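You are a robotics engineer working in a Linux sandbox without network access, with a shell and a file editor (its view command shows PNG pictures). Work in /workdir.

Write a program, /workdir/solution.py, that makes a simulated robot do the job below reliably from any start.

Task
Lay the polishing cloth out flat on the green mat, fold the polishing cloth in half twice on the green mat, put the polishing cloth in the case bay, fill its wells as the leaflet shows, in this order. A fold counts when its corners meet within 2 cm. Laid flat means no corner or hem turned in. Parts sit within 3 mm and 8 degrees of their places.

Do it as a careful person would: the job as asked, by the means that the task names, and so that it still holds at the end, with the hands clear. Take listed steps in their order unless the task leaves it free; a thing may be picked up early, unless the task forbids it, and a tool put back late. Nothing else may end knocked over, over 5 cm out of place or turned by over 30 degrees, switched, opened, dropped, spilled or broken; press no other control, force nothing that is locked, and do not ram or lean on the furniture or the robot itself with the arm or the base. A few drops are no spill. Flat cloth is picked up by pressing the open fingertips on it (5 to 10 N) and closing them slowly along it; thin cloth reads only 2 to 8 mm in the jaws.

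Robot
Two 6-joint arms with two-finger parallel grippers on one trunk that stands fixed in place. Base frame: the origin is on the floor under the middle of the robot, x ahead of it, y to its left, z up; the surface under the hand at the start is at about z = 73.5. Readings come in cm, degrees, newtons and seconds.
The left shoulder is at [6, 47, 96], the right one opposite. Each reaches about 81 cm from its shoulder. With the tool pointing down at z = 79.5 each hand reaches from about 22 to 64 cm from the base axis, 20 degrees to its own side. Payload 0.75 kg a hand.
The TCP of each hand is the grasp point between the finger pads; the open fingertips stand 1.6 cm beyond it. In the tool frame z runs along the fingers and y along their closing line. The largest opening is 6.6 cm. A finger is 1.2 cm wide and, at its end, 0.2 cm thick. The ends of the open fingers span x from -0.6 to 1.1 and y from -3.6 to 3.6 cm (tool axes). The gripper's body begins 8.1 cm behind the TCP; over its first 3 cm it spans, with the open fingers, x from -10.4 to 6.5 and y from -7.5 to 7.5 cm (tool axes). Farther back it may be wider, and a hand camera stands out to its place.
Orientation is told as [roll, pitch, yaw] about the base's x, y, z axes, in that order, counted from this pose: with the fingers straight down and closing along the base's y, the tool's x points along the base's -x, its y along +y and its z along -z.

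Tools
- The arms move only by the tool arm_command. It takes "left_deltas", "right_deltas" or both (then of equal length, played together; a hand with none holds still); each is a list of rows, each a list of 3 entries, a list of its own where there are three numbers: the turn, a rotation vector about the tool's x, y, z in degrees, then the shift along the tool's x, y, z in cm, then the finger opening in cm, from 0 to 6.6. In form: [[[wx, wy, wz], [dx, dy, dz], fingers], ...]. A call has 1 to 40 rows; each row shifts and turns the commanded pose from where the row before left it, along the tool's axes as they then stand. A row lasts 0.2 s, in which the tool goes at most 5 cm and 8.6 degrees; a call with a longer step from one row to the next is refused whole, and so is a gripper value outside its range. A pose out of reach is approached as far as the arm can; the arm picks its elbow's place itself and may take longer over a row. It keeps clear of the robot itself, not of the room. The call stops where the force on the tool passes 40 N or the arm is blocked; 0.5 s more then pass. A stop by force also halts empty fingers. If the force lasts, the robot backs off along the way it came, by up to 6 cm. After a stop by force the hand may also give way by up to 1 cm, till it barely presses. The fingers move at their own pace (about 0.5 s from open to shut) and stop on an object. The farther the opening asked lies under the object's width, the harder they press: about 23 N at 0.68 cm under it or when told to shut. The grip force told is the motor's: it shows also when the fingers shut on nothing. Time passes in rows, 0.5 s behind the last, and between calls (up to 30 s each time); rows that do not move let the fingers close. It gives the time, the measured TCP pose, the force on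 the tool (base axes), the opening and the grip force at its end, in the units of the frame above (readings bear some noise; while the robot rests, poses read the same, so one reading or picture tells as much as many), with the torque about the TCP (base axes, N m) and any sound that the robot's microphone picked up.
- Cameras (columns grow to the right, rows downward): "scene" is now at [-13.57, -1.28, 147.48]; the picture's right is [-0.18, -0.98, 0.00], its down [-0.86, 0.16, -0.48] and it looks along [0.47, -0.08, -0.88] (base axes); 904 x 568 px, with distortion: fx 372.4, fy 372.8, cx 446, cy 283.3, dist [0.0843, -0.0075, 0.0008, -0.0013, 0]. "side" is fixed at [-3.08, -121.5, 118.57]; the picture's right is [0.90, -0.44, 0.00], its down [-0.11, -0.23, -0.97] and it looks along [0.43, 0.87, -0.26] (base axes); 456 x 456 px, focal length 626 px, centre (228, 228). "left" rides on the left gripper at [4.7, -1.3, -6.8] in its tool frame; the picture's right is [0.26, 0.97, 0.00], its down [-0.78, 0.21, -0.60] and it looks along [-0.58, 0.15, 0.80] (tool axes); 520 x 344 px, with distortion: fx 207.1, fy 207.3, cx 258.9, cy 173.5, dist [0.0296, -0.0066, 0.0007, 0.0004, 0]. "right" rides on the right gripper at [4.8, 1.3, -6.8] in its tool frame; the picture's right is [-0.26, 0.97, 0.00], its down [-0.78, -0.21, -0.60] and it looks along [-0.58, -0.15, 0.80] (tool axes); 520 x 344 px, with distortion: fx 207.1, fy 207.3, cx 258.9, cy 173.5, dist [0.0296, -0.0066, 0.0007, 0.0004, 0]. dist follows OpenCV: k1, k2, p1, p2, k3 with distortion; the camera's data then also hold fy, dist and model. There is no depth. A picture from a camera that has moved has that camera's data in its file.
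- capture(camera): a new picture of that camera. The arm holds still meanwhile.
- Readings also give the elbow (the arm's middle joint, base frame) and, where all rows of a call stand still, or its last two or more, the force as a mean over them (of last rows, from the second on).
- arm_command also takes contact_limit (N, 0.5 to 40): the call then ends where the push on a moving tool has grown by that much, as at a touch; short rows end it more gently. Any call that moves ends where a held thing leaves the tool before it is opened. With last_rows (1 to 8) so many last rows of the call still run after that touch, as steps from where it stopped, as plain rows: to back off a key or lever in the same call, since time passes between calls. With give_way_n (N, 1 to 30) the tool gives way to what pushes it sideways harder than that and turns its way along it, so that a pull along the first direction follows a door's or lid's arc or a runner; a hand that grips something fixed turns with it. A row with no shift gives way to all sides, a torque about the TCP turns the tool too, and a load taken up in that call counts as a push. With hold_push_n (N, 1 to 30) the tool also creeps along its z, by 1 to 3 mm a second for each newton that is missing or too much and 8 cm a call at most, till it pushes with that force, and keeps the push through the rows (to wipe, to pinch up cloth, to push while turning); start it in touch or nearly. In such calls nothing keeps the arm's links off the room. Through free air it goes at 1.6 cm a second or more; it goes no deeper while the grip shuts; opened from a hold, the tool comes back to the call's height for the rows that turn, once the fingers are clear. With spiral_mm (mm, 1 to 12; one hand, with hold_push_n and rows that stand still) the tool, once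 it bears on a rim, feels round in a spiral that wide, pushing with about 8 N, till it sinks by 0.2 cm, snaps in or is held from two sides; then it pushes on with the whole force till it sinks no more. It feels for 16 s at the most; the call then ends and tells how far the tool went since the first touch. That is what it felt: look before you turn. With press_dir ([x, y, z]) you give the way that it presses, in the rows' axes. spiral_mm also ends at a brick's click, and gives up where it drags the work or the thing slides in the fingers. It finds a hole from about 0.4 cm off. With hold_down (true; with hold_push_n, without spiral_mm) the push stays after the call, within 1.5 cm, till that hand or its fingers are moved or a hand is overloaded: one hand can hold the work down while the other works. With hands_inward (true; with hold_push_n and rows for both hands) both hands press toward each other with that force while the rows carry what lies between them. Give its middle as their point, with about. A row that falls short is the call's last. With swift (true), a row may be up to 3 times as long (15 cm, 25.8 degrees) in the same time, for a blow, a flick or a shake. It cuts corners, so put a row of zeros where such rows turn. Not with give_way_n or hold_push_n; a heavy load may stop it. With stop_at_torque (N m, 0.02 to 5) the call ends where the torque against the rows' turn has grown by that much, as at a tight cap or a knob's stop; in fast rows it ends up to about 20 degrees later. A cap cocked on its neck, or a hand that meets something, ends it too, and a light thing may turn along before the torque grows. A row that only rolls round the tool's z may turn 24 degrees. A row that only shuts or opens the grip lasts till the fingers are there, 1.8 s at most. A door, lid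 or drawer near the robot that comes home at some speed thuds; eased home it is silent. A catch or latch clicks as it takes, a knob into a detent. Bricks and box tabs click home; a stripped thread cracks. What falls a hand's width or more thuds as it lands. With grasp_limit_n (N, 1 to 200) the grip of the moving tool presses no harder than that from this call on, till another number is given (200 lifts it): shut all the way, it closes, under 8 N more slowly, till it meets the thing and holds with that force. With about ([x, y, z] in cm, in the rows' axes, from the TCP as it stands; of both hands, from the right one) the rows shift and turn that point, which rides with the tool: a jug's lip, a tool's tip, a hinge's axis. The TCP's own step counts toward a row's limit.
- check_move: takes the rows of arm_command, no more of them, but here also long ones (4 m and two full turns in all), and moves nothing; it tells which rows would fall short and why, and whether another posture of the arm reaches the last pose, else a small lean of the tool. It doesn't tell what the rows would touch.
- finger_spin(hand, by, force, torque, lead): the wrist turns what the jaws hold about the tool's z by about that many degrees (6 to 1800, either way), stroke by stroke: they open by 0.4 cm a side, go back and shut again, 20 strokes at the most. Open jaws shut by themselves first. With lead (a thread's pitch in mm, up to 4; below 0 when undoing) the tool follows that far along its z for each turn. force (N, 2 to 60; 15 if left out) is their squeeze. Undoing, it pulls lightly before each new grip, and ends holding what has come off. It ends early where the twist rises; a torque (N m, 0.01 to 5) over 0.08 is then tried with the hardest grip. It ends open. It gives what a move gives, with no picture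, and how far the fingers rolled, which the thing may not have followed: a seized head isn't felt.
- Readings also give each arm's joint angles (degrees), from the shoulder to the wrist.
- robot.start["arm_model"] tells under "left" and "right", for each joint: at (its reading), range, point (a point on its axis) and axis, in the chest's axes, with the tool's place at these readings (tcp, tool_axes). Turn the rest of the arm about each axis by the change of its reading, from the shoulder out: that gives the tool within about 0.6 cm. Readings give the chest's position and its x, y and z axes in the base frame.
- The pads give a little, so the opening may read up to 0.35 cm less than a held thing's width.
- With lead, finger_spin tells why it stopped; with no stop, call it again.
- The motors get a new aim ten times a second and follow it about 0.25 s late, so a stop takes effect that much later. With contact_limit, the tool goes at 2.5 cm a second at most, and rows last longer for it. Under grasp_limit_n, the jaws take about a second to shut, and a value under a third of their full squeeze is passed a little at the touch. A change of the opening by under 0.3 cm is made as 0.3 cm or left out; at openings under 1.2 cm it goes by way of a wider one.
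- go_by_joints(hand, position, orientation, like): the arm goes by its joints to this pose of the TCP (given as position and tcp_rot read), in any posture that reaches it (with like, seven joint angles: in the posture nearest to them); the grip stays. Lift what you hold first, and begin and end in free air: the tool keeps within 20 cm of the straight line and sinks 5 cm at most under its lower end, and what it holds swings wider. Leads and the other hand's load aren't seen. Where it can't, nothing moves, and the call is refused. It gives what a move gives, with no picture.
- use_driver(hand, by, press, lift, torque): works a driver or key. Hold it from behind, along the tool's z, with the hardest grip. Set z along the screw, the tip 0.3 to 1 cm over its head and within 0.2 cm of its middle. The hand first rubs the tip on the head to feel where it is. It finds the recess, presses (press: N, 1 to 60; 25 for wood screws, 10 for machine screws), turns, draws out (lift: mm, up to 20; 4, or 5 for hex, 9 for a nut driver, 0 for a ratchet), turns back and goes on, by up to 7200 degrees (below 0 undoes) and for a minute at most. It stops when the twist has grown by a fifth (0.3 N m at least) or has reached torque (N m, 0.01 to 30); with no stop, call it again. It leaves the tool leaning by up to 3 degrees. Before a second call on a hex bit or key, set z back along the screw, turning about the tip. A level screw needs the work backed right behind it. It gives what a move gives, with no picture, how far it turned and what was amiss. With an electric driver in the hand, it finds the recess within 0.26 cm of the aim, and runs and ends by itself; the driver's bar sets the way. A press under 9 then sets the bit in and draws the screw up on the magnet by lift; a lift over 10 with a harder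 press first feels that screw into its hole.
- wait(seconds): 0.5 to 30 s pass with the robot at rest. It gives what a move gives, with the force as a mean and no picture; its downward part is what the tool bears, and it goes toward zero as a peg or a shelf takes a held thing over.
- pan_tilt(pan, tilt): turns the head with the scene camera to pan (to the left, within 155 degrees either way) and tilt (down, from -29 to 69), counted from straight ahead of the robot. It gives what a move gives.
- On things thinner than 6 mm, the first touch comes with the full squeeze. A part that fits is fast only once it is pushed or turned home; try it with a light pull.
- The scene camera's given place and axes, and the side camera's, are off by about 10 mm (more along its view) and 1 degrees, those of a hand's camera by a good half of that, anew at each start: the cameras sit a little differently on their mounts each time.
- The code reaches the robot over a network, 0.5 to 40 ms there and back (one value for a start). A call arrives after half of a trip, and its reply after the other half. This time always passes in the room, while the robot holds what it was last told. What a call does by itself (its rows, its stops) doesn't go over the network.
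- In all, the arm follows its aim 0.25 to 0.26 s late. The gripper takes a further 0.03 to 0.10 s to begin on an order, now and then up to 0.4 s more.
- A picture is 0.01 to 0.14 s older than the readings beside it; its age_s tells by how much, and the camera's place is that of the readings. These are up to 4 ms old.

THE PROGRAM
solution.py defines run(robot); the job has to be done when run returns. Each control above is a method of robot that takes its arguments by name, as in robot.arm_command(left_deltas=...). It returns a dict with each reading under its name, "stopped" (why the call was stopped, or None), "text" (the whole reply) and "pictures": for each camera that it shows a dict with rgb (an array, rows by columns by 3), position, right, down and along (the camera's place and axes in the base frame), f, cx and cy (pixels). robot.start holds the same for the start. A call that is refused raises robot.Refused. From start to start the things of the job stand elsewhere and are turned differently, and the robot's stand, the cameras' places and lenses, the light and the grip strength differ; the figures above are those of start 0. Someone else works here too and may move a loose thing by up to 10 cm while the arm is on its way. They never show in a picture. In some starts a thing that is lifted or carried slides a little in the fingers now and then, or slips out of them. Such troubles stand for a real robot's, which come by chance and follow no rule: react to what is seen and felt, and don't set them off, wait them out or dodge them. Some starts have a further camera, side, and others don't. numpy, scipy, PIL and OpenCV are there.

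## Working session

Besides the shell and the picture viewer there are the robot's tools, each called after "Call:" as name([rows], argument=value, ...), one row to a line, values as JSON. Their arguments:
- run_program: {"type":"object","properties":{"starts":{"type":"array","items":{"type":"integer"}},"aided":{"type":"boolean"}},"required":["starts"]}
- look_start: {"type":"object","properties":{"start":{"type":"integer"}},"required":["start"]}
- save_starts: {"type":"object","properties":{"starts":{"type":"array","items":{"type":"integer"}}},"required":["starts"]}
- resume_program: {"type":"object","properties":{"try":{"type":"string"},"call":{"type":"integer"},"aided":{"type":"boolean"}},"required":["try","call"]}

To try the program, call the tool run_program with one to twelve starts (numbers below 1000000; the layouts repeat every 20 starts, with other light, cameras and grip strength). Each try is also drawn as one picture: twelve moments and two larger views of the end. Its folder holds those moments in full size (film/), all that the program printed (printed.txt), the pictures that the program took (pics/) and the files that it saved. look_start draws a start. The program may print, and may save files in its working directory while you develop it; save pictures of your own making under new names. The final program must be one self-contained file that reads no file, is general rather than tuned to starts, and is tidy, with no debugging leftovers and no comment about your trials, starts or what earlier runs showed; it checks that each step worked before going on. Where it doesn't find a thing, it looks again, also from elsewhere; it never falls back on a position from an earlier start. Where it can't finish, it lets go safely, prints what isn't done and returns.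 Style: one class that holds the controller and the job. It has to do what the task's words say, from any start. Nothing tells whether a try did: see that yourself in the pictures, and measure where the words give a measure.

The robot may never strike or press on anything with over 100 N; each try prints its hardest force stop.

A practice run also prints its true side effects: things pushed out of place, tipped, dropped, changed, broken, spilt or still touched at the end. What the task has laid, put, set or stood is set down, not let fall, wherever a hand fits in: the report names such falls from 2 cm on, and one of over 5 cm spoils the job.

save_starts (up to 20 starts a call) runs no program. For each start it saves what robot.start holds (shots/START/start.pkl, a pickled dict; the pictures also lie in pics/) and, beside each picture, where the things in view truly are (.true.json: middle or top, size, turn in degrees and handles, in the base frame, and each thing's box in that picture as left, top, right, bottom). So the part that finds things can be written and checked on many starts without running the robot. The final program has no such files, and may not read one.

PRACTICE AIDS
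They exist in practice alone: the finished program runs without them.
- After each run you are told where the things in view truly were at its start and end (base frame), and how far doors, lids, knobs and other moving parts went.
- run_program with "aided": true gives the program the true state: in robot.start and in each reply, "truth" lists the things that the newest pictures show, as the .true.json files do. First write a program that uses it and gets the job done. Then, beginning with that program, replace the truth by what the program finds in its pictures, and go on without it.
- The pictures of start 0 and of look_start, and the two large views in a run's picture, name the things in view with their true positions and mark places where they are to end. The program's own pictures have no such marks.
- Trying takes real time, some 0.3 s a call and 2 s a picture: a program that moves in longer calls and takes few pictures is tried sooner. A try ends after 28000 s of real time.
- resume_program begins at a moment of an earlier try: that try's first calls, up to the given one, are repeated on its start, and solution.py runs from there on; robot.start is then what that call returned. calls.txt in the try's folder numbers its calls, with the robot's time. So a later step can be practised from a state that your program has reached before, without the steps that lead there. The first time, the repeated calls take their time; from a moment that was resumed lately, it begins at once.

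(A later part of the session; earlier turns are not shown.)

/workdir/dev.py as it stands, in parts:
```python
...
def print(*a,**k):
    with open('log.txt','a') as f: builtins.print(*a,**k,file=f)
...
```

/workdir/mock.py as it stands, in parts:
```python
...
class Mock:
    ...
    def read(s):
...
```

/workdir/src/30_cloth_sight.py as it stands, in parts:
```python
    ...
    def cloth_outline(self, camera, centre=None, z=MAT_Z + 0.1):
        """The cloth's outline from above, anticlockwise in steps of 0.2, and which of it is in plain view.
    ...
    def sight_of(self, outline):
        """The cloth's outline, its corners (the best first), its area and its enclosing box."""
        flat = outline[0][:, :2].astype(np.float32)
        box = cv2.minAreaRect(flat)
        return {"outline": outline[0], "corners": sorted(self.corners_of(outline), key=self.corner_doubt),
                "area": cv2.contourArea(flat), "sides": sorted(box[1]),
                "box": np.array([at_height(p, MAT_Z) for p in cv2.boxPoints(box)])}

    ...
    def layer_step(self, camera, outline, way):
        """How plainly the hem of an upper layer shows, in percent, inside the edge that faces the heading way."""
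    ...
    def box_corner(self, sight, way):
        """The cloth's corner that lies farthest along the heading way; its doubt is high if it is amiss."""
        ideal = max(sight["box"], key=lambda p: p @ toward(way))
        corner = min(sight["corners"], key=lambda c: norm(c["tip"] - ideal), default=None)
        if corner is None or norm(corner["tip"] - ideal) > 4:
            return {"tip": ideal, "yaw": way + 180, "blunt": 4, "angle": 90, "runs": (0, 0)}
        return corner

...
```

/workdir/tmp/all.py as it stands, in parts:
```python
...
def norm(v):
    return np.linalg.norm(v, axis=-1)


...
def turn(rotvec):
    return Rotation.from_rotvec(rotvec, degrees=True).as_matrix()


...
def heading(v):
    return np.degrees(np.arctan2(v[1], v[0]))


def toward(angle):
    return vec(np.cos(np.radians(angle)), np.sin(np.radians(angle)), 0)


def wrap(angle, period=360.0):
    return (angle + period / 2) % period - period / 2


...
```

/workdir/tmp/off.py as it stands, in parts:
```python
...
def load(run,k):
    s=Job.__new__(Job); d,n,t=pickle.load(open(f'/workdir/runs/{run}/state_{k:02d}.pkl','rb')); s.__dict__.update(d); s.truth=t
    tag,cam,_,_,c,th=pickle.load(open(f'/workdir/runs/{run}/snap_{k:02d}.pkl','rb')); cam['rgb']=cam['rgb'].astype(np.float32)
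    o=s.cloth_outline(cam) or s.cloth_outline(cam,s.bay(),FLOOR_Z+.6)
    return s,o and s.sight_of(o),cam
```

```bash
cd /workdir && cat dev.py | sed -n 1,140p; ls runs/*/bay*.pkl | wc -l; ls runs/*/bay*.pkl | sed 's/_start.*//' | sort | uniq -c; cat tmp/off.py
```

```text
import glob,sys,time,pickle
_src=''.join(open(f).read() for f in sorted(glob.glob('/workdir/src/[0-9]*.py')))
exec(compile(_src,'/workdir/tmp/all.py','exec'))
try: open('/workdir/tmp/all.py','w').write(_src)
except OSError: pass
np.set_printoptions(precision=2,suppress=True,linewidth=200)
def rpy(R): return Rotation.from_matrix(R@TOOL_DOWN).as_euler('xyz',degrees=True)
import builtins
def print(*a,**k):
    with open('log.txt','a') as f: builtins.print(*a,**k,file=f)
class Spy:
    """Robot wrapper that keeps the truth and prints stops."""
    def __init__(s,robot):
        s.r=robot; s.start=robot.start; s.Refused=robot.Refused; s.truth=robot.start.get('truth'); s.n=0; s.clock=0
    def __getattr__(s,name):
        def call(**kw):
            r=getattr(s.r,name)(**kw); s.n+=1; s.clock=r.get('clock',s.clock)
            if name=='capture' and 'truth' in r: s.truth=r['truth']
            if r.get('stopped'): print(f'  [{s.n}] STOP',r['stopped'][:160])
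            if name=='arm_command':
                for l in r['text'].split('\n'):
                    if not l.startswith(('left_','right_','clock','chest','head','left joints allow','right joints allow','truth','stops so far')) and not r.get('stopped') and l.strip(): print(f'  [{s.n}] TEXT',l[:250])
            return r
        return call
class Dev(Job):
    def __init__(s,robot):
        super().__init__(Spy(robot)); s.k=0
    def thing(s,name):
        for t in s.robot.truth or []:
            if t['name']==name: return t
    def show(s,h,tag=''):
        r=s.reading; p,R=s.pose(h); a,B=s.aim(h)
        print(f"[{s.robot.n}] {tag} t={r['clock']} {h} aim {a} {rpy(B).round()} off {p-a} F {r[h+'_ft_force']} op {r[h+'_opening']} gf {r[h+'_grip_force']}")
    def offset(s):
        t=s.thing('green mat'); return s.mat-np.array(t['top']) if t else np.zeros(3)
    def corners(s):
        t=s.thing('polishing cloth'); return t and np.array(t['own_corners'])+s.offset()
    def topview(s,cam,x0=-26,x1=24,y0=-44,y1=46,res=0.125,z=73.8):
        X=np.stack(np.meshgrid(np.arange(x1,x0,-res)+s.mat[0],np.arange(y1,y0,-res)+s.mat[1],[z],indexing='ij'),-1)[:,:,0]
        im=np.clip(s.sample(cam['rgb'],s.project(cam,X)),0,255).astype(np.uint8)[...,::-1].copy()
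        return im,lambda p:(int((s.mat[1]+y1-p[1])/res),int((s.mat[0]+x1-p[0])/res))
    def snap(s,tag,cam=None,marks=()):
        cam=cam or s.look('scene'); im,px=s.topview(cam); c=s.corners(); t=s.thing('polishing cloth')
        if c is not None:
            for i,p in enumerate(c): cv2.circle(im,px(p),2,(255,0,0),-1); cv2.putText(im,str(i),px(p),0,.5,(255,255,255))
            print(f'[{s.robot.n}] SNAP {s.k} {tag} t={s.robot.clock}',(c-s.mat).round(1).tolist(),'top',t['top_z'],'open',t['lies_open'])
        for p,d in marks: cv2.circle(im,px(p),5,(0,255,255) if d<1.2 else (0,0,255),1)
        cv2.putText(im,f'{s.k} {tag}',(3,16),0,.6,(0,255,255),2); cv2.imwrite(f'top_{s.k:02d}.png',im)
        pickle.dump((tag,dict(cam,rgb=np.clip(cam['rgb'],0,255).astype(np.uint8)),s.mat,s.mat_axes,c,t),open(f'snap_{s.k:02d}.pkl','wb')); s.k+=1
        pickle.dump(({k:v for k,v in s.__dict__.items() if k not in('robot','scene_cam','last_camera') and not callable(v)},s.robot.n,s.robot.truth),open(f'state_{s.k-1:02d}.pkl','wb'))
        return cam
    @classmethod
    def restore(cls,robot,folder,k):
        s=cls.__new__(cls); d,n,t=pickle.load(open(f'/workdir/runs/{folder}/state_{k:02d}.pkl','rb')); s.__dict__.update(dict(dict(places={},seated=[],case=None,case_axes=np.eye(3),held=None,lean=0,lowest_at=None,true_corner=False),**d)); s.robot=Spy(robot); s.robot.n=n; s.robot.truth=t
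        for h in HANDS:
            if norm(s.pose(h)[0]-s.aim(h)[0])>3: s.command[h]=s.read_tcp(h)
        return s
    def setup(s):
        s.park(); assert s.calibrate_head()
        for h in HANDS: assert s.calibrate_arm(h); print(h,s.mount[h][0]-s.told_mount[h][0],[e for _,e in s.arm_errors[h]])
        print('mat',s.mat,rotvec(s.mat_axes),'offset',s.offset(),'head',s.head_error,s.gains)
    def side(s,tag):
        try: cv2.imwrite(f'side_{tag}.png',np.asarray(s.robot.capture(camera='side')['pictures']['side']['rgb'])[...,::-1])
        except Exception as e: pass
    def trace(s,tag,hands):
        r=s.reading
        print(f"[{s.robot.n}] {tag} t={r['clock']}",*[f"| {h[0]} at {(s.pose(h)[0]-s.mat).round(1)} lag {(s.aim(h)[0]-s.pose(h)[0]).round(1)} yaw {yaw_of(s.pose(h)[1]):.0f} lean {np.degrees(np.arccos(-s.pose(h)[1][2,2])):.0f} F {r[h+'_ft_force']} op {r[h+'_opening']} gf {r[h+'_grip_force']}" for h in hands])
        if tag in ('hang',): s.side(f'{s.robot.n:03d}')
    def scene_views(s):
        for cam in super().scene_views():
            s.scene_cam=cam; yield cam
    def see_cloth(s):
        r=super().see_cloth(); cam=s.scene_cam
        s.snap('see',cam,[(k['tip'],s.corner_doubt(k)) for k in r['corners']] if r else ())
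        if r: print('    area %.0f sides %.1f %.1f over %.1f'%(r['area'],*r['sides'],s.overhang(r)),*[f"| {(k['tip']-s.mat)[:2].round(1)} y{k['yaw']:.0f} a{k['angle']:.0f} b{k['blunt']:.1f} r{k['runs'][0]:.0f},{k['runs'][1]:.0f} d{s.corner_doubt(k):.1f}" for k in r['corners'][:4]])
        return r
    def shot(s,h,tag,centre=None,half=55,zoom=3):
        """Upright close-up from a hand's camera, saved as cu_NN.png."""
        cam=s.look(h); c=s.project(cam,s.pose(h)[0] if centre is None else centre)
        im=cv2.getRectSubPix(np.clip(255*(cam['rgb']/255)**0.7,0,255).astype(np.uint8),(2*half,2*half),tuple(np.clip(c,0,519).astype(float)))[::-1,::-1,::-1]
        im=cv2.resize(im,(250,250),interpolation=cv2.INTER_CUBIC); cv2.putText(im,tag,(3,14),0,.45,(0,255,255))
        cv2.imwrite(f'cu_{len(glob.glob("cu_*.png")):02d}.png',im)
    def look_away(s):
        s.park(); s.robot.pan_tilt(pan=150,tilt=-20)
def variant():
    import os
    n=len(glob.glob('/workdir/tmp/var_*')); open(f'/workdir/tmp/var_{n}','w').close(); return n
def near(cs,p): return min(cs,key=lambda k:norm((k['tip']-p)[:2]))
def view(s,name,tag,centre,half=14):
    """Crop of half cm round a point from any camera, saved as a close-up."""
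    cam=s.camera_of(s.robot.capture(camera=name)['pictures'][name]) if name=='side' else s.look(name)
    c=s.project(cam,centre); n=int(cam['lens'][0,0]*half/((centre-cam['at'])@cam['axes'][:,2]))
    im=cv2.getRectSubPix(np.clip(255*(cam['rgb']/255)**0.8,0,255).astype(np.uint8),(2*n,2*n),tuple(c.astype(float)))[...,::-1]
    if name in HANDS: im=im[::-1,::-1]
    im=cv2.resize(im,(250,250),interpolation=cv2.INTER_CUBIC); cv2.putText(im,tag,(3,14),0,.45,(0,255,255))
    cv2.imwrite(f'cu_{len(glob.glob("cu_*.png")):02d}.png',im)
def spread(s):
    c=s.corners(); print('SPREAD 3d %.2f 2d %.2f'%(norm(c[:,None]-c[None]).max(),norm((c[:,None]-c[None])[...,:2]).max()))
def truth(s):
    s.robot.capture(camera='scene'); return s.corners()
def save_pic(s,cam,tag):
    pickle.dump((dict(cam,rgb=np.clip(cam['rgb'],0,255).astype(np.uint8)),s.mat,s.mat_axes,s.corners(),s.reading[cam['name']+'_opening'] if cam['name'] in HANDS else 0),open(f'pic_{tag}.pkl','wb'))
def _debug(s,name,tag):
    cam=s.last_camera; im=np.clip(255*(cam['rgb']/255)**0.8,0,255).astype(np.uint8)[...,::-1].copy(); im=cv2.resize(im,None,fx=2,fy=2,interpolation=cv2.INTER_CUBIC)
    dot=lambda P,c:[cv2.circle(im,tuple((q*2+.5).round().astype(int).tolist()),0,c,-1) for q in np.clip(s.project(cam,P),-9,999)]
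    for e in s.case_edges(cam): dot(e[0],(0,255,255))
    p,R=s.pose_behind(cam); f,a=p+R@s.held[0],R@s.held[1]; ring=np.array([turn(a*t)@unit(np.cross(a,vec(1,0,0))) for t in range(0,360,10)])
    for z,r,_ in PARTS[name].get("rings",((0,1.2,0),(8.8,.2,0))): dot(f+a*z+ring*r,(255,0,255))
    im=im[::-1,::-1][190:,330:730].copy(); cv2.putText(im,name+' '+tag,(3,14),0,.5,(0,255,255)); cv2.imwrite(f'cu_{len(glob.glob("cu_*.png")):02d}.png',im)
    pickle.dump((name,tag,dict(cam,rgb=np.clip(cam['rgb'],0,255).astype(np.uint8)),{k:v for k,v in s.__dict__.items() if k not in('robot','last_camera','scene_cam') and not callable(v)}),open(f'dbg_{len(glob.glob("dbg_*.pkl")):02d}.pkl','wb'))
Dev.debug=_debug
def parts_truth(s):
    s.robot.capture(camera='scene'); c=s.thing('optics care case')
    print('case',c and (c['centre'],c['yaw']),*[(t['name'][:7],(np.array(t['centre'])-(c['centre'] if c else 0))[:2].round(1).tolist(),t['foot_top_z'][0],t['tilt']) for t in s.robot.truth if t['name'] in ('lens spray','dust blower','swab tube','dusting brush','grease pot','colour filter')])
def jac(s,h):
    m=s.robot.start['arm_model'][h]; q=np.array(s.reading[h+'_joint angles'])-m['at']; R=np.eye(3); t=np.zeros(3); cols=[]; p=s.read_tcp(h)[0]-s.robot.start['chest position']
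    for i in range(7):
        a=R@np.array(m['axis'][i],float); o=R@np.array(m['point'][i],float)+t
        if i!=2: cols.append(np.r_[np.cross(a,p-o)*np.pi/180,a])
        D=turn(a*q[i]); R=D@R; t=D@(t-o)+o
    return np.array(cols).T
_play=Job.play
def play(s,rows,**o):
    r=_play(s,rows,**o)
    if getattr(s,'jlog',None) is not None:
        h='right'; p,R=s.read_tcp(h); c,C=s.command[h]; J=jac(s,h)
        s.jlog.append((s.robot.n,np.array(s.reading[h+'_joint angles'])[[0,1,3,4,5,6]],np.linalg.solve(J,np.r_[c-p,rotvec(C@R.T)]),J,p,R,s.reading[h+'_ft_force']))
    return r
Dev.play=play
import os
START=int(os.getcwd().split('start')[-1]) if 'start' in os.getcwd() else int(os.environ.get('START',0))
def report(s,tag,sight):
    c=s.corners(); c=c[np.argsort([heading(p-c.mean(0))%360 for p in c])]
    print('R',tag,'a%.0f'%sight['area'],'lnrf',norm(np.roll(c,-1,0)-c).round(1),'diag',norm(c[:2]-c[2:]).round(1),'z',(c[:,2]-MAT_Z).round(1),'top %.1f'%(s.thing('polishing cloth')['top_z']-MAT_Z),'over %.1f'%s.overhang(sight),'#%d'%(s.k-1))
def hems(s,tag=''):
    c=s.corners(); c=c[np.argsort([wrap(heading(p-c.mean(0))+45) for p in c])]
    print('HEMS',tag,'near right far left',norm(np.roll(c,-1,0)-c).round(1),'z',(c[:,2]-MAT_Z).round(1),'x',(c[:,0]-s.mat[0]).round(1))
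def strip_report(s,sight):
    c=s.corners(); c=c[np.argsort(c[:,1])]; out=[]
    for pair in (c[2:],c[:2]):
0
import sys; sys.path.insert(0,'/workdir')
import os; os.chdir('/workdir/tmp/mock')
from dev import *
from builtins import print
def load(run,k):
    s=Job.__new__(Job); d,n,t=pickle.load(open(f'/workdir/runs/{run}/state_{k:02d}.pkl','rb')); s.__dict__.update(d); s.truth=t
    tag,cam,_,_,c,th=pickle.load(open(f'/workdir/runs/{run}/snap_{k:02d}.pkl','rb')); cam['rgb']=cam['rgb'].astype(np.float32)
    o=s.cloth_outline(cam) or s.cloth_outline(cam,s.bay(),FLOOR_Z+.6)
    return s,o and s.sight_of(o),camls: cannot access 'runs/*/bay*.pkl': No such file or directory
ls: cannot access 'runs/*/bay*.pkl': No such file or directory
```

```bash
cd /workdir && cat src/20_cams.py | sed -n 1,244p
```

```text
    # --------------------------------------------------------------- cameras

    @staticmethod
    def camera_of(picture):
        u, _, v = np.linalg.svd(np.array([picture["right"], picture["down"], picture["along"]], float).T)
        lens = np.array([[picture["f"], 0, picture["cx"]], [0, picture.get("fy", picture["f"]), picture["cy"]],
                         [0, 0, 1.0]])
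        return {"at": np.array(picture["position"], float), "axes": u @ v, "lens": lens,
                "dist": np.array(picture.get("dist", np.zeros(5)), float),
                "rgb": np.asarray(picture["rgb"], np.float32)}

    @staticmethod
    def moved(camera, change):
        """The camera shifted and turned by six numbers; it turns about its pivot if it has one."""
        rotation, pivot = turn(change[3:6]), camera.get("pivot", camera["at"])
        return dict(camera, at=pivot + rotation @ (camera["at"] - pivot) + change[:3], axes=rotation @ camera["axes"])

    @staticmethod
    def project(camera, points):
        local = (points - camera["at"]) @ camera["axes"]
        depth = np.maximum(local[..., 2], 1e-3)
        x, y = local[..., 0] / depth, local[..., 1] / depth
        k1, k2, p1, p2 = camera["dist"][:4]
        r2 = np.minimum(x * x + y * y, 4)
        scale = 1 + k1 * r2 + k2 * r2 * r2
        plane = np.stack([x * scale + 2 * p1 * x * y + p2 * (r2 + 2 * x * x),
                          y * scale + 2 * p2 * x * y + p1 * (r2 + 2 * y * y)], -1)
        return plane * np.diag(camera["lens"])[:2] + camera["lens"][:2, 2]

    @staticmethod
    def on_plane(camera, pixels, z):
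        flat = cv2.undistortPoints(np.array(pixels, float).reshape(-1, 1, 2), camera["lens"], camera["dist"])
        rays = np.c_[flat[:, 0], np.ones(len(flat))] @ camera["axes"].T
        return camera["at"] + rays * ((z - camera["at"][2]) / rays[:, 2])[:, None]

    @staticmethod
    def sample(image, pixels):
        pixels = np.clip(pixels, -9, 9999).astype(np.float32)
        return cv2.remap(image, pixels[..., 0], pixels[..., 1], cv2.INTER_LINEAR, borderValue=0)

    @staticmethod
    def chroma(rgb):
        """Log ratios of red and of blue to green."""
        log = np.log(rgb + 4)
        return log[..., 0] - log[..., 1], log[..., 2] - log[..., 1]

    def look(self, name):
        """A new picture with the best known pose of its camera."""
        camera = self.camera_of(self.robot.capture(camera=name)["pictures"][name])
        camera["rgb"] *= self.gains[name].astype(np.float32)
        camera["name"] = name
        if name == "scene":
            return self.moved(camera, self.head_error)
        offset, axes = self.told_mount[name]
        tool = camera["axes"] @ axes.T
        camera["read"] = (camera["at"] - tool @ offset, tool)
        return self.mounted(camera, self.true_pose(name, *camera["read"]))

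    def scene_views(self):
        """Pictures of the table with the hands parked: in the head's usual pose, then, if asked for, in others."""
        self.park()
        for count, change in enumerate(((0, 0), (-20, 5), (20, -5))):
            if count or self.glancing:
                pan, tilt = (self.gaze + change).tolist()
                self.reading, self.glancing = self.robot.pan_tilt(pan=pan, tilt=tilt), count > 0
            yield self.look("scene")

    def mounted(self, camera, pose):
        offset, axes = self.mount[camera["name"]]
        return dict(camera, at=pose[0] + pose[1] @ offset, axes=pose[1] @ axes)

    def pose_behind(self, camera):
        """The pose of the hand that carries this camera."""
        offset, axes = self.mount[camera["name"]]
        tool = camera["axes"] @ axes.T
        return camera["at"] - tool @ offset, tool

    def edge_hits(self, camera, points, outward, width, strength):
        """Search across model edges, width pixels to each side.

        strength(inside, outside) rates the colours on both sides of a place.
        Gives the best pixels, the edges' normals in the picture and the ratings.
        """
        pixels = self.project(camera, points)
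        normals = unit(self.project(camera, points + outward * 1e-2) - pixels)
        steps = np.arange(-width - 2, width + 2.01, 0.25)
        lines = pixels[:, None] + normals[:, None] * steps[None, :, None]
        colours = self.sample(cv2.GaussianBlur(camera["rgb"], (0, 0), 0.7), lines)
        rating = strength(colours[:, :-16], colours[:, 16:]) * (colours.sum(-1).min(1) > 0)[:, None]
        peak = rating * np.abs(colours[:, 11:-5] - colours[:, 5:-11]).sum(-1)
        rows, best = np.arange(len(points)), peak.argmax(1)
        return lines[rows, best + 8], normals, rating[rows, best]

    def fit_camera(self, camera, edges, widths, spread):
        """Correct a camera's pose on known edges: a list of (points, along, outward, strength).

        spread tells how far each of the six numbers may be off, 0 for none.
        Gives the change, and for each point whether it was seen in its place.
        """
        points, along = (np.concatenate([edge[i] for edge in edges]) for i in (0, 1))
        change, seen = np.zeros(6), np.zeros(len(points), bool)
        for width in widths:
            guess = self.moved(camera, change)
            found = [self.edge_hits(guess, p, out, width, strength) for p, _, out, strength in edges]
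            hits, _, rating = (np.concatenate(column) for column in zip(*found))
            good = rating > 0
            if good.sum() < 12:
                return change, np.zeros(len(points), bool)
            tangent = unit(self.project(guess, points + along * 1e-2) - self.project(guess, points))
            across = tangent[:, ::-1] * vec(1, -1)

            def misses(x):
                return ((self.project(self.moved(camera, x), points) - hits) * across).sum(1)

            def costs(x, scale):
                off = misses(x * spread)[good] / max(scale, 0.5)
                return np.r_[np.sign(off) * np.sqrt(np.log1p(off ** 2)), x / 2]

            for scale in (width / 3, width / 8):
                change = spread * least_squares(costs, change / np.maximum(spread, 1e-9), args=(scale,), max_nfev=15).x
            seen = good & (np.abs(misses(change)) < 1.2)
        return change, seen

    # ----------------------------------------------------------- calibration

    @staticmethod
    def finger_edges(opening):
        """Points on the fingertips' outline as the hand's camera sees it, with tangents and normals."""
        points, along, outward = [], [], []
        for side in (1, -1):
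            front, back = vec(0.486, opening / 2, 0), vec(-0.486, opening / 2 - 0.01, -0.02)
            rim = front + vec(0, 0.19, 0)
            for a, b, out in ((front, back, vec(0, -1, 0)), (rim, rim + vec(0.62, 1.27, -3), vec(1, 0, 0.2)),
                              (back, back + vec(-1.09, 0.31, -3), vec(-0.3, -1, 0))):
                mirror = vec(1, side, 1)
                points += [(a + (b - a) * f) * mirror for f in np.linspace(0.15, 0.85, 8)]
                along += [(b - a) * mirror] * 8
                outward += [out * mirror] * 8
        return np.array(points), np.array(along), np.array(outward)

    def calibrate_mount(self, camera):
        """Find where a hand's camera sits from its view of the open fingers."""
        hand = camera["name"]
        view = dict(camera, at=self.told_mount[hand][0], axes=self.told_mount[hand][1])
        points, along, outward = self.finger_edges(self.reading[hand + "_opening"])
        normals = unit(self.project(view, points + outward * 1e-2) - self.project(view, points))
        light = cv2.GaussianBlur(np.log(view["rgb"][..., 1] + 25), (0, 0), 2)
        axis = np.arange(-2.2, 2.21, 0.17)
        shifts = np.stack(np.meshgrid(axis, axis, axis), -1).reshape(-1, 3)
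        pixels = self.project(view, points[None] - shifts[:, None])
        contrast = self.sample(light, pixels + 3 * normals) - self.sample(light, pixels - 3 * normals)
        view["at"] = view["at"] + shifts[np.clip(contrast, 0, 0.6).mean(1).argmax()]

        def brighter(inside, outside):
            return 1.0 * (outside[..., 1] > 1.25 * inside[..., 1] + 4)

        change, seen = self.fit_camera(view, [(points, along, outward, brighter)], (6, 3, 2),
                                       vec(1, 1, 1, 0.2, 0.2, 0.2))
        if seen.mean() < 0.7:
            return False
        view = self.moved(view, change)
        self.mount[hand] = (view["at"], view["axes"])
        return True

    def on_mat(self, x, y, z=MAT_Z):
        return at_height(self.mat + self.mat_axes @ vec(x, y, 0), z)

    def mat_edges(self):
        def green_to_wood(inside, outside):
            red, blue = self.chroma(outside)
            return 1.0 * ((self.chroma(inside)[0] < -0.22) & (inside[..., 1] > 35) & (red > -0.14) & (red < 0.26)
                          & (blue < -0.06) & (outside[..., 0] > 1.35 * inside[..., 0]))

        edges = []
        for angle in (0, 90, 180, 270):
            out, along = self.mat_axes @ toward(angle), self.mat_axes @ toward(angle + 90)
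            points = self.mat + out * MAT / 2 + along * np.linspace(-17.5, 17.5, 30)[:, None]
            edges.append((points, np.tile(along, (30, 1)), np.tile(out, (30, 1)), green_to_wood))
        return edges

    def fit_to_mat(self, camera, widths, spread):
        """The change that puts the camera right by the mat's edges, or None if too few show."""
        change, seen = self.fit_camera(camera, self.mat_edges(), widths, spread)
        sides = np.sort(seen.reshape(4, -1).sum(1))
        return change if sides[1] >= 7 and sides.sum() >= 45 else None

    def balance_colours(self, camera):
        """Set a camera's gains so that the mat has its known colour."""
        grid = np.array([[self.on_mat(x, y) for x in range(-16, 17, 2)] for y in range(-16, 17, 2)])
        colours = self.sample(camera["rgb"], self.project(camera, grid)).reshape(-1, 3)
        colours = colours[(self.chroma(colours)[0] < -0.25) & (colours[:, 1] > 55)]
        if len(colours) > 30:
            gains = vec(71, 114, 94) / np.median(colours, 0)
            self.gains[camera["name"]] = self.gains[camera["name"]] * gains / gains[1]

    def find_mat(self, camera):
        red, _ = self.chroma(cv2.GaussianBlur(camera["rgb"], (0, 0), 1.2))
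        green = (red < -0.27) & (camera["rgb"][..., 1] > camera["rgb"][..., 2]) & (camera["rgb"][..., 1] > 45)
        green = cv2.morphologyEx(green.astype(np.uint8), cv2.MORPH_OPEN, np.ones((3, 3), np.uint8))
        outlines = cv2.findContours(green, cv2.RETR_EXTERNAL, cv2.CHAIN_APPROX_NONE)[0]
        for outline in sorted(outlines, key=cv2.contourArea, reverse=True)[:3]:
            points = self.on_plane(camera, outline[:, 0], MAT_Z)[:, :2].astype(np.float32)
            centre, size, angle = cv2.minAreaRect(points)
            if max(abs(s - MAT) for s in size) < 4:
                self.mat, self.mat_axes = at_height(centre, MAT_Z), turn(UP * wrap(angle, 90))
                return True
        return False

    def calibrate_head(self):
        """Find the mat and set the scene camera right by it."""
        for pan, tilt in ((0, 48), (15, 44), (-15, 52)):
            self.reading = self.robot.pan_tilt(pan=pan, tilt=tilt)
            camera = self.look("scene")
            if self.find_mat(camera):
                change = self.fit_to_mat(camera, (6, 3, 2), vec(1, 1, 1, 0.7, 0.7, 1.5))
                if change is not None:
                    self.head_error, self.gaze = change, vec(pan, tilt)
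                    self.balance_colours(self.moved(camera, change))
                    return True
        return False

    def calibrate_arm(self, hand):
        """Look at the mat from two places to learn the camera's mount and the arm's error."""
        side = SIDE[hand]
        mounted = False
        for x, y, z, yaw in ((-12, 9, 25, -30), (3, 15, 25, -90), (-13, 12, 20, -60), (-8, 14, 30, -45)):
            point = self.on_mat(x, y * side, TABLE_Z + z)
            axes = self.leaning(hand, point, yaw * side)
            if axes is None:
                continue
            self.move(hand, point, axes, OPEN, 4.8, rest=2)
            camera = self.look(hand)
            mounted = mounted or self.calibrate_mount(camera)
            camera = self.mounted(camera, self.true_pose(hand, *camera["read"]))
            change = self.fit_to_mat(camera, (26, 12, 5, 2), vec(1, 1, 0.7, 3, 3, 3)) if mounted else None
            if change is not None:
                camera = self.moved(camera, change)
                self.note_arm_error(hand, camera["read"], self.pose_behind(camera))
                if len(self.arm_errors[hand]) == 1:
                    self.balance_colours(camera)
                else:
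                    break
        self.park(hand)
        return bool(self.arm_errors[hand])
```

```bash
cd /workdir && ls runs/*/pic_bay*.pkl | sed 's/_start.*//' | sort | uniq -c; grep -a -h "R neat" runs/*/log.txt | wc -l; for f in $(ls -d runs/*/ ); do if ls $f/pic_bay*.pkl >/dev/null 2>&1; then echo "$f $(grep -a -E 'R (fold_again|stow_cloth|neat|MEET)' $f/log.txt | cut -c3- | tr '\n' '|' | cut -c1-330)"; fi; done | grep -v "^runs/11[1-9]"
```

```text
      8 runs/104
      5 runs/105
      7 runs/106
      6 runs/107
      4 runs/109
      3 runs/114
13
runs/104_start540/ fold_again True a227 [15.4 15.4] w1.4 t=212|stow_cloth True None t=247|
runs/104_start542/ fold_again True a231 [15.5 15.8] w1.2 t=223|stow_cloth True None t=260|
runs/104_start544/ fold_again True a229 [15.8 16.7] w3.5 t=224|stow_cloth True None t=258|
runs/104_start546/ fold_again True a228 [15.2 16.1] w2.7 t=278|stow_cloth True None t=338|
runs/104_start548/ fold_again True a241 [16.  16.9] w1.8 t=262|stow_cloth True None t=319|
runs/104_start550/ fold_again True a274 [16.1 22.9] w10.4 t=233|stow_cloth True None t=266|
runs/104_start552/ fold_again True a233 [15.4 15.8] w1.0 t=223|stow_cloth True None t=257|
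runs/104_start553/ fold_again True a257 [17.3 20. ] w7.6 t=260|stow_cloth True None t=297|
runs/105_start560/ fold_again True a232 [15.3 16.1] w1.7 t=236|stow_cloth True None t=273|
runs/105_start562/ fold_again True a234 [15.4 15.9] w0.9 t=220|stow_cloth True None t=257|
runs/105_start570/ fold_again True a234 [15.5 15.9] w1.4 t=212|stow_cloth True None t=248|
runs/105_start571/ fold_again True a232 [15.6 16.3] w1.7 t=284|stow_cloth True None t=321|
runs/105_start575/ fold_again True a227 [15.2 16.7] w2.6 t=289|stow_cloth True None t=328|
runs/106_start580/ fold_again True a223 [15.3 15.4] w3.1 t=230|stow_cloth True None t=267|
runs/106_start582/ fold_again True a232 [15.9 16.6] w2.2 t=235|stow_cloth True None t=280|
runs/106_start588/ fold_again True a231 [15.3 16.1] w1.3 t=254|stow_cloth True None t=287|
runs/106_start590/ fold_again True a218 [15.1 15.1] w1.3 t=251|stow_cloth True None t=284|
runs/106_start591/ fold_again True a221 [15.2 16. ] w1.4 t=294|stow_cloth True None t=331|
runs/106_start592/ fold_again True a241 [16.1 16.8] w1.9 t=286|stow_cloth True None t=319|
runs/106_start599/ fold_again True a228 [15.3 15.6] w1.2 t=218|stow_cloth True None t=255|
runs/107_start600/ fold_again True 0.26/0.26 a221 [15.1 15.8] SP 1.44 @224 #5|stow_cloth True 0.42 a228 [15.5 15.8] SP 0.71 @256 #6|13] R neat? step 0.42 angle 92 blunt 0.1 sides [15.2 15.5] t=261.1|MEET True|
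runs/107_start605/ fold_again True 0.26/0.23 a214 [15.5 15.9] SP 4.59 @395 #8|stow_cloth True 0.39 a218 [15.7 16.5] SP 4.32 @432 #9|44] R neat? step 1.27 angle 90 blunt 4.0 sides [ 8.9 19. ] t=437.3|MEET False|
runs/107_start606/ fold_again True 0.27/0.25 a233 [15.3 16.1] SP 1.36 @213 #5|stow_cloth True 0.38 a242 [16.1 16.1] SP 0.96 @247 #6|99] R neat? step 0.50 angle 87 blunt 0.4 sides [15.5 15.6] t=251.9|MEET True|
runs/107_start609/ fold_again False 0.24/0.00 a405 [15.1 28.3]  @242 #6|fold_again False 0.28/0.18 a397 [15.7 27.7]  @390 #9|fold_again True 0.22/0.26 a226 [15.4 15.9] SP 1.48 @606 #14|stow_cloth True 0.41 a242 [16.  16.2] SP 1.30 @638 #15|18] R neat? step 0.33 angle 87 blunt 0.3 sides [15.3 15.9] t=643.3|MEET True|
runs/107_start611/ fold_again True 0.18/0.24 a231 [15.2 15.9] SP 2.16 @285 #7|stow_cloth True 0.42 a224 [15.7 16. ] SP 1.46 @318 #8|59] R neat? step 0.54 angle 90 blunt 0.2 sides [15.2 15.6] t=322.3|MEET True|
runs/107_start618/ fold_again True 0.70/0.22 a234 [15.3 16. ] SP 2.06 @211 #5|stow_cloth False 0.19 a234 [15.8 15.9] SP 2.86 @258 #6|stow_cloth True 0.32 a226 [15.5 16. ] SP 2.81 @301 #7|45] R neat? step 3.07 angle 93 blunt 0.7 sides [15.4 15.9] t=306.0|MEET False|fold_again True 0.16/0.26 a234 [15.5 16.2] SP 2.14 @597 #16|
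runs/109_start662/ fold_again True 0.23/0.23 a228 [15.2 15.6] SP 2.24 @223 #5|stow_cloth True 0.37 a225 [15.6 15.8] SP 1.59 @254 #6|98] R neat? step 0.36 angle 89 blunt 0.6 sides [15.3 15.8] t=259.8|MEET True|fold_again False 0.05/0.22 a406 [15.7 28.5]  @643 #14|
runs/109_start664/ fold_again False 0.18/0.29 a376 [16.1 26. ]  @216 #5|fold_again False 0.18/0.29 a380 [16.2 26.8]  @393 #9|fold_again True 0.29/0.29 a230 [16.1 16.2] SP 2.37 @565 #13|stow_cloth True 0.40 a230 [15.7 16. ] SP 1.71 @600 #14|81] R neat? step 1.75 angle 92 blunt 0.1 sides [15.5 16. ] t=604.4|MEET False|
runs/109_start667/ fold_again True 0.23/0.30 a230 [15.4 16. ] SP 1.42 @214 #5|stow_cloth True 0.35 a230 [15.6 15.8] SP 1.12 @247 #6|98] R neat? step 0.46 angle 90 blunt 0.3 sides [15.4 16. ] t=251.5|MEET True|
runs/109_start671/ fold_again True 0.25/0.25 a231 [15.6 15.9] SP 1.40 @280 #7|stow_cloth True 0.46 a231 [15.7 15.9] SP 0.90 @313 #8|44] R neat? step 0.75 angle 87 blunt 0.2 sides [15.4 15.5] t=317.8|MEET True|
```

```bash
cd /workdir && cat > tmp/ds.py <<'E'
exec(open('/workdir/tmp/off.py').read())
import re
rows=[]
for f in sorted(glob.glob('/workdir/runs/*/pic_bay*.pkl')):
    run=f.split('/')[3]; cam,mat,ax,c,op=pickle.load(open(f,'rb')); cam['rgb']=cam['rgb'].astype(np.float32)
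    k=sorted(glob.glob(f'/workdir/runs/{run}/state_*.pkl'))
    kk=int(f[-6:-4])-1 if f[-6:-4].isdigit() else len(k)-1
    s,sight,_=load(run,kk)
    c2=pickle.load(open(f'/workdir/runs/{run}/snap_{kk:02d}.pkl','rb'))[4]
    c=c2 if c is None else c
    o=s.cloth_outline(cam,s.bay(),FLOOR_Z+.4); g=s.sight_of(o); cr=s.box_corner(g,45)
    w=90+wrap(heading(g['box'][1]-g['box'][0]),90)
    st=s.layer_step(cam,g['outline'],w); st2=s.layer_step(cam,g['outline'],w-90)
    SP=norm(c[:,None]-c[None]).max(); d=(c-cr['tip'])@turn(UP*(w-90))
    d=d[np.argsort(c[:,2])]
    ext=[np.ptp(np.percentile(g['outline']@toward(a),[6,94])) for a in (w-90,w)]
    rows.append((SP,run,'step %.2f %.2f ang %.0f blunt %.1f sides %s ext %s area %.0f'%(st,st2,cr['angle'],cr['blunt'],np.round(g['sides'],1),np.round(ext,1),g['area']),d[:,0].round(1),d[:,1].round(1)))
for r in sorted(rows,key=lambda r:r[0]): print('%.2f'%r[0],*r[1:])
E
python3 tmp/ds.py
```

```text
0.68 106_start588 step 0.59 1.91 ang 85 blunt 0.4 sides [15.4 15.7] ext [15.3 15.5] area 218 [-0.2 -0.5 -0.   0.1] [-0.2 -0.3  0.1 -0.2]
0.71 107_start600 step 0.44 0.64 ang 92 blunt 0.1 sides [15.2 15.5] ext [15.1 15.2] area 176 [-1.  -0.9 -0.6 -0.9] [-0.7 -0.8 -0.2 -0.4]
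0.86 105_start560 step 0.58 1.21 ang 88 blunt 0.3 sides [15.3 15.6] ext [15.3 14.9] area 197 [-0.9 -1.2 -0.6 -0.4] [-0.  -0.4  0.1 -0.1]
0.90 109_start671 step 0.78 1.23 ang 87 blunt 0.2 sides [15.4 15.5] ext [14.9 15.1] area 171 [-1.3 -1.3 -0.6 -1. ] [-0.7 -0.9 -0.4 -0.5]
0.95 104_start552 step 0.37 0.80 ang 87 blunt 0.1 sides [15.2 15.8] ext [15.1 15.3] area 185 [0.3 0.  0.4 0.3] [-0.9 -0.9 -0.4 -0.6]
0.96 107_start606 step 0.51 1.45 ang 88 blunt 0.4 sides [15.5 15.6] ext [15.4 15.3] area 213 [-1.3 -1.3 -0.7 -0.5] [-0.5 -0.7 -0.3 -0.8]
0.96 104_start542 step 0.56 1.39 ang 87 blunt 0.3 sides [15.6 15.8] ext [15.4 15. ] area 214 [-0.5 -0.9 -0.2 -0.6] [-0.7 -0.5 -0.3 -0.2]
0.98 106_start590 step 0.37 1.22 ang 89 blunt 0.2 sides [15.1 15.6] ext [14.9 15.2] area 218 [-0.2 -0.9 -0.4 -0.6] [-0.8 -0.9 -0.3 -0.2]
1.04 105_start562 step 0.27 1.18 ang 89 blunt 0.3 sides [15.4 15.8] ext [15.6 15.1] area 209 [ 0.1 -0.4 -0.3 -0.5] [-0.6 -0.5 -0.1 -0.2]
1.07 106_start599 step 0.49 1.18 ang 88 blunt 0.4 sides [15.3 15.5] ext [15.1 15.3] area 213 [ 0.3 -0.3 -0.1 -0.5] [-0.8 -0.8 -0.1 -0.2]
1.12 109_start667 step 0.46 2.05 ang 90 blunt 0.3 sides [15.4 16. ] ext [15.3 15.3] area 216 [-1.4 -1.4 -0.7 -1.8] [-0.8 -0.6 -0.3 -0.2]
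1.30 104_start540 step 0.38 1.05 ang 89 blunt 0.5 sides [15.4 15.6] ext [15.2 15.1] area 200 [-0.1 -1.  -0.7 -0.9] [-0.7 -0.6 -0.1 -0.1]
1.30 107_start609 step 0.33 0.81 ang 87 blunt 0.3 sides [15.3 15.9] ext [15.7 15.1] area 210 [-1.3 -1.2 -0.2 -0.4] [-0.2 -0.3 -0.2 -0.2]
1.46 107_start611 step 0.54 0.50 ang 90 blunt 0.1 sides [15.2 15.6] ext [14.6 14.8] area 147 [-1.7 -1.4 -0.3 -0.6] [-0.2 -0.5 -0.2 -0.3]
1.59 109_start662 step 0.37 2.93 ang 89 blunt 0.6 sides [15.3 15.8] ext [15.4 15.2] area 184 [-0.1 -0.7 -0.8 -1.3] [-1.3 -1.2 -0.5 -0.4]
1.71 109_start664 step 1.84 3.79 ang 93 blunt 0.1 sides [15.5 16. ] ext [15.5 15. ] area 196 [-1.7 -1.  -0.1 -1.1] [ 0.1  0.1 -0.1 -1. ]
1.81 104_start544 step 1.25 2.18 ang 88 blunt 0.2 sides [15.9 16.2] ext [15.6 15.9] area 229 [-0.7 -1.1  0.1 -0.4] [-1.8 -0.6 -0.3 -2. ]
2.07 106_start580 step 1.38 1.71 ang 93 blunt 0.2 sides [15.4 15.6] ext [15.1 15.2] area 215 [-0.7 -0.8 -0.5 -0.8] [-1.  -0.5  0.1 -1.9]
2.52 106_start582 step 1.46 2.57 ang 92 blunt 0.2 sides [15.6 15.7] ext [15.4 15.4] area 219 [-0.8 -0.7 -0.3 -0.6] [-0.6 -2.1 -0.  -2.3]
2.81 107_start618 step 3.11 2.13 ang 97 blunt 0.6 sides [15.4 15.9] ext [15.5 15.3] area 201 [ 0.6 -0.  -0.7 -2.2] [-1.4 -1.1 -0.3 -1.7]
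3.01 114_start760 step 0.58 0.82 ang 93 blunt 0.1 sides [15.5 17. ] ext [15.9 15.3] area 197 [-15.6 -15.1 -16.7 -14.7] [ 0.  -0.2 -2.1  0.1]
3.06 105_start570 step 1.14 4.43 ang 129 blunt 0.0 sides [15.7 16.5] ext [15.7 15.5] area 204 [1.7 1.  1.2 3. ] [-1.2 -0.4 -0.  -2.5]
3.29 114_start762 step 0.41 1.26 ang 89 blunt 0.7 sides [14.8 15.6] ext [14.6 15.1] area 199 [-13.1 -13.7 -11.1 -14.2] [-0.2 -0.4 -0.6 -0.8]
3.47 106_start592 step 1.14 1.21 ang 124 blunt 0.2 sides [16.3 16.4] ext [15.9 16.2] area 215 [-1.8 -0.3 -2.6 -0.2] [1.2 1.1 2.7 0.2]
3.47 105_start571 step 1.18 0.89 ang 104 blunt 0.4 sides [15.2 15.6] ext [14.6 15. ] area 184 [0.2 0.6 1.8 0.7] [-0.3 -1.5 -3.4 -0.9]
3.49 105_start575 step 0.48 1.52 ang 110 blunt 0.0 sides [15.1 15.9] ext [15.2 14.9] area 180 [-2.2 -3.5 -0.  -2.8] [0.2 0.2 0.3 1. ]
3.62 106_start591 step 1.18 1.03 ang 118 blunt 0.1 sides [15.6 15.7] ext [15.4 15.1] area 199 [-1.4  0.   0.3  0.8] [ 0.7 -0.6  0.1 -2.2]
4.32 107_start605 step 1.28 1.00 ang 90 blunt 4.0 sides [ 8.9 19. ] ext [ 8.2 17.2] area 99 [ 0.3 -0.8 -0.9 -1.4] [-6.  -9.1 -4.8 -8.7]
4.34 114_start764 step 1.97 0.66 ang 84 blunt 0.1 sides [16.4 17. ] ext [16.  15.8] area 222 [-15.8 -16.6 -13.4 -14.7] [ 1.3 -1.2  1.7 -0.4]
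5.22 104_start548 step 2.18 1.93 ang 101 blunt 0.0 sides [17.  17.3] ext [17.  16.4] area 244 [-2.8 -3.7 -1.3 -1.3] [ 0.9  1.6 -2.9 -0.8]
5.69 104_start546 step 2.77 1.09 ang 86 blunt 0.6 sides [15.6 16.8] ext [15.1 16.4] area 231 [-0.4  0.2 -0.1 -1.6] [-1.3 -5.8 -0.8 -0.5]
13.52 104_start550 step 5.34 1.24 ang 90 blunt 4.0 sides [19.4 20.1] ext [18.3 18.7] area 267 [  0.1  -9.   -4.4 -11.8] [-6.9 -4.5 -4.3 -1. ]
16.60 104_start553 step 3.08 7.56 ang 90 blunt 4.0 sides [18.2 21.1] ext [17.5 20.1] area 245 [ -0.2  -0.3  -8.2 -15.7] [-6.3 -6.4 -0.2 -0.9]
```

```bash
cd /workdir && cat src/70_parts.py; grep -a -h STOP runs/*/log.txt | sed 's/.*STOP//' | sed 's/[0-9.-]\+/N/g' | cut -c1-110 | sort | uniq -c | sort -rn | head -20
```

```text
    # ------------------------------------------------------ filling the wells

    @staticmethod
    def tips_on(name, foot, axes):
        """Where the fingertips are when a tool with these axes holds a part that stands at foot."""
        return foot + UP * (PARTS[name]["grip"] + 0.8 * -axes[2, 2]) + axes[:, 2] * 0.8

    @staticmethod
    def width_of(name):
        return 2 * max(radius for _, _, radius, _ in PARTS[name]["bands"])

    def grasp_axes(self, name, foot, lean, spare):
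        """The tool's axes, with this lean, that hold the part at foot best clear of the others; or None."""
        options = []
        for change in range(-100, 101, 10):
            axes = tool_axes(self.bearing("right", foot) + change, lean)
            tips = self.tips_on(name, foot, axes)
            if all(self.reaches("right", tips + UP * z, axes) for z in (-1, 4)):
                room = self.clearance(tips, axes, self.width_of(name) + spare, [name])
                options.append((min(room, spare / 2) - abs(change) / 100, axes))
        return max(options, key=lambda option: option[0])[1] if options else None

    def part_from_hand(self, name, reach):
        """Place a part anew by the right hand's picture; False if it is not within reach of where it was."""
        camera = self.look("right")
        foot, likeness = self.search_part(camera, self.colour_maps(camera), name,
                                          self.places[name][0] + grid(reach, reach, 0.3))
        self.trace("%s seen %.2f moved %s" % (name, likeness, foot - self.places[name][0]), [])
        if likeness > 0.4:
            self.places[name] = (foot, UP)
        return likeness > 0.4

    def take_part(self, name):
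        """Grip a standing part with the lean that its well needs, and lift it; False if it is not held."""
        hand, part = "right", PARTS[name]
        lean = next((lean for lean in range(0, 46, 3) if self.grasp_axes(name, self.seat(name) + UP, lean, 1) is not None), None)
        axes = None if lean is None else self.grasp_axes(name, self.places[name][0], lean, 2)
        if axes is None:
            return False
        over = part["bands"][-1][1] - part["grip"] + 1.6
        opening = self.width_of(name) + 2

        def tips(height):
            return self.tips_on(name, self.places[name][0], axes) + UP * height

        self.approach({hand: (at_height(tips(0), TRAVEL_Z - 2), axes)}, OPEN)
        axes = self.grasp_axes(name, self.places[name][0], lean, 2) if self.part_from_hand(name, 4) else None
        if axes is None:
            return False
        self.approach({hand: (tips(over + 0.8), axes)}, opening)
        self.steer({hand: (tips(over), axes)})
        if not self.part_from_hand(name, 1.5):
            return False
        for height in np.r_[np.arange(over - 0.5, 0.3, -1.1), 0.2, 0]:
            self.steer({hand: (tips(height), axes)})
        self.trace("at part, off %s" % (self.pose(hand)[0] - tips(0)), [hand])
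        self.grip({hand: [0, 0, 0]})
        point, turned = self.pose(hand)
        foot, upright = turned.T @ (self.places[name][0] - point), turned.T @ UP
        upright = unit(upright * vec(1, 0, 1))
        self.held = (foot * vec(1, 0, 1), upright)
        self.move(hand, at_height(self.aim(hand)[0], TRAVEL_Z - 3 + part["grip"]), step=2.5)
        self.trace("lifted", [hand])
        del self.places[name]
        self.lean = lean
        return self.holds_part(name)

    def holds_part(self, name):
        if self.reading["right_opening"] < self.width_of(name) * 0.6:
            self.held = None
        return self.held is not None

    def held_place(self):
        point, axes = self.pose("right")
        return point + axes @ self.held[0], axes @ self.held[1]

    def holding_pose(self, foot, axes):
        """The hand's pose, near these axes, that holds the part upright with its foot there."""
        axis = axes @ self.held[1]
        axes = turn(unit(np.cross(axis, UP)) * np.degrees(np.arccos(np.clip(axis[2], -1, 1)))) @ axes
        return foot - axes @ self.held[0], axes

    def hold_over(self, seat, heights, axes):
        for height in heights:
            self.steer({"right": self.holding_pose(seat + UP * (WELL_DEPTH + height), axes)})

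    def lower_into(self, seat):
        """Lower the held part into its well till it meets something; gives how high over its seat it then is.

        The joints stick and slip under small corrections but repeat a whole stroke well, so the stroke
        is rehearsed over the well till it ends at its middle, and only then carried through.
        """
        hand, mark = "right", seat + UP * (WELL_DEPTH + 0.55)
        end, axes = self.aim(hand)
        end = end + mark - self.held_place()[0]
        out = self.bearing(hand, seat)
        aside = UP * 2.4 - toward(out) * 0.9 + toward(out + 90) * 1.1

        def stroke(depth):
            self.play(self.route([{hand: (point, axes, None)} for point in
                                  (end + UP * 2, end + aside, end + aside, end + UP * 1.6, end - UP * depth)], 0.55))

        log = []
        for count in range(6):
            stroke(0)
            miss = self.held_place()[0] - mark
            log.append("%s F%.0f" % (miss.round(2), self.reading["right_ft_force"][2]))
            end = end - miss * (1 if count < 2 else 0.6)
            if norm(miss[:2]) < 0.08 and count:
                break
        free, end = self.reading[hand + "_ft_force"][2], end - toward(out) * 0.14  # the wrist trails outward
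        stroke(1.1)
        for count in range(11):
            miss, push = self.held_place()[0] - seat, self.reading[hand + "_ft_force"][2] - free
            log.append("%s F%.0f" % (miss.round(2), self.reading["right_ft_force"][2]))
            on_rim = miss[2] > WELL_DEPTH - 0.45
            if count > 4 if on_rim else push > 7:
                break
            shift = UP * np.clip((push - 4) / 12, -0.3, 0.3) - unit(at_height(miss, 0)) * 0.25 if on_rim else -UP * 0.4
            self.move(hand, self.aim(hand)[0] + shift)
        self.trace("lowered " + " ".join(log), [])
        return self.held_place()[0][2] - seat[2]

    def has_room(self, name, point, axes):
        """Whether the hand, holding that part, gets to this pose clear of the other parts."""
        return self.reaches("right", point, axes, 1) and self.clearance(point, axes, self.width_of(name), [name]) > -0.3

    def aim_at_well(self, name):
        """Bring the held part down over its well, looking three times; False if it is lost or cannot be aimed."""
        hand, seat = "right", self.seat(name)
        axes = self.grasp_axes(name, seat + UP, self.lean, 1.2)
        if axes is None:
            return False
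        point = at_height(self.holding_pose(seat, axes)[0], TRAVEL_Z - 3 + PARTS[name]["grip"]) - toward(yaw_of(axes)) * 2
        high = self.leaning(hand, point, yaw_of(axes), self.lean)
        self.approach({hand: (point, axes if high is None else high)}, 0)
        if not (self.holds_part(name) and self.look_at_case((16, 8, 3, 2), (1, 1, 0.5, 1.2, 1.2, 1.5), name)):
            return False
        self.debug(name, "high")
        point, upright = self.holding_pose(seat, axes)
        if norm(rotvec(upright @ axes.T)) > 12 and not self.has_room(name, point, upright):
            return False
        self.move(hand, point + UP * (WELL_DEPTH + 6), upright, step=2)
        self.hold_over(seat, (5, 4.5), axes)
        if not self.look_at_case((7, 3, 2), (0.5, 0.5, 0.15, 0.3, 0.3, 0.7), name, 0.25):
            return False
        self.hold_over(seat, (3.3, 2.4), axes)
        seen = self.look_at_case((3, 2), (0.2, 0.2, 0, 0, 0, 0.3), name, 0.25)
        self.debug(name, "low")
        return seen and self.holds_part(name)

    def insert_part(self, name):
        """Stand the held part in its well and let go; False if it is lost or does not go in."""
        for _ in range(3):
            if self.aim_at_well(name) and self.lower_into(self.seat(name)) < 0.8 and self.holds_part(name):
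                self.release_part()
                return True
            self.rise()
            if not self.holds_part(name):
                break
            self.survey(name)
        return False

    def stand_back(self, name, home):
        """Stand the held part where it was, or on the mat if the hand has no room there."""
        poses = [self.holding_pose(foot, tool_axes(self.bearing("right", foot) + change, self.lean))
                 for foot in (home, self.on_mat(-8, -11), self.on_mat(2, -11)) for change in (0, 30, -30, 60)]
        point, axes = next((pose for pose in poses if self.has_room(name, *pose)), poses[0])
        self.approach({"right": (point + UP * 2.5, axes)}, None)
        for height in (1.5, 0.7, 0.2, -0.1, -0.2):
            self.steer({"right": (point + UP * height, axes)})
        self.release_part()

    def rise(self):
        start, turned = self.pose("right")
        for height in (0.5, 1.5, 3, 5):
            self.steer({"right": (start + UP * height, turned)})
        self.move("right", self.aim("right")[0] + UP * 4)

    def release_part(self):
        self.grip({"right": [self.reading["right_opening"] + 1.3] * 2})
        self.held = None
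        self.rise()
    262  stopped in row N (left hand): the force on the tool passed its limit at N N (the readings are from after the 
     90  stopped in row N (right hand): the force on the tool passed its limit at N N (the readings are from after the
     84  stopped in row N (left hand): the held thing left the tool; the commanded pose is now the measured one
     40  stopped in row N (right hand): the held thing left the tool; the commanded pose is now the measured one
     12  stopped in row N (left hand): the arm was blocked (arm near the other arm); the commanded pose is now the mea
      4  stopped in row N (left hand): the arm was blocked; the commanded pose is now the measured one
      3  stopped in row N (left hand): the arm was blocked (hand on the other arm); the commanded pose is now the meas
      1  stopped in row N (right hand): the arm was blocked; the commanded pose is now the measured one
      1  stopped in row N (right hand): it sank and bears again, or is held from two sides; the commanded pose is now 
      1 
```

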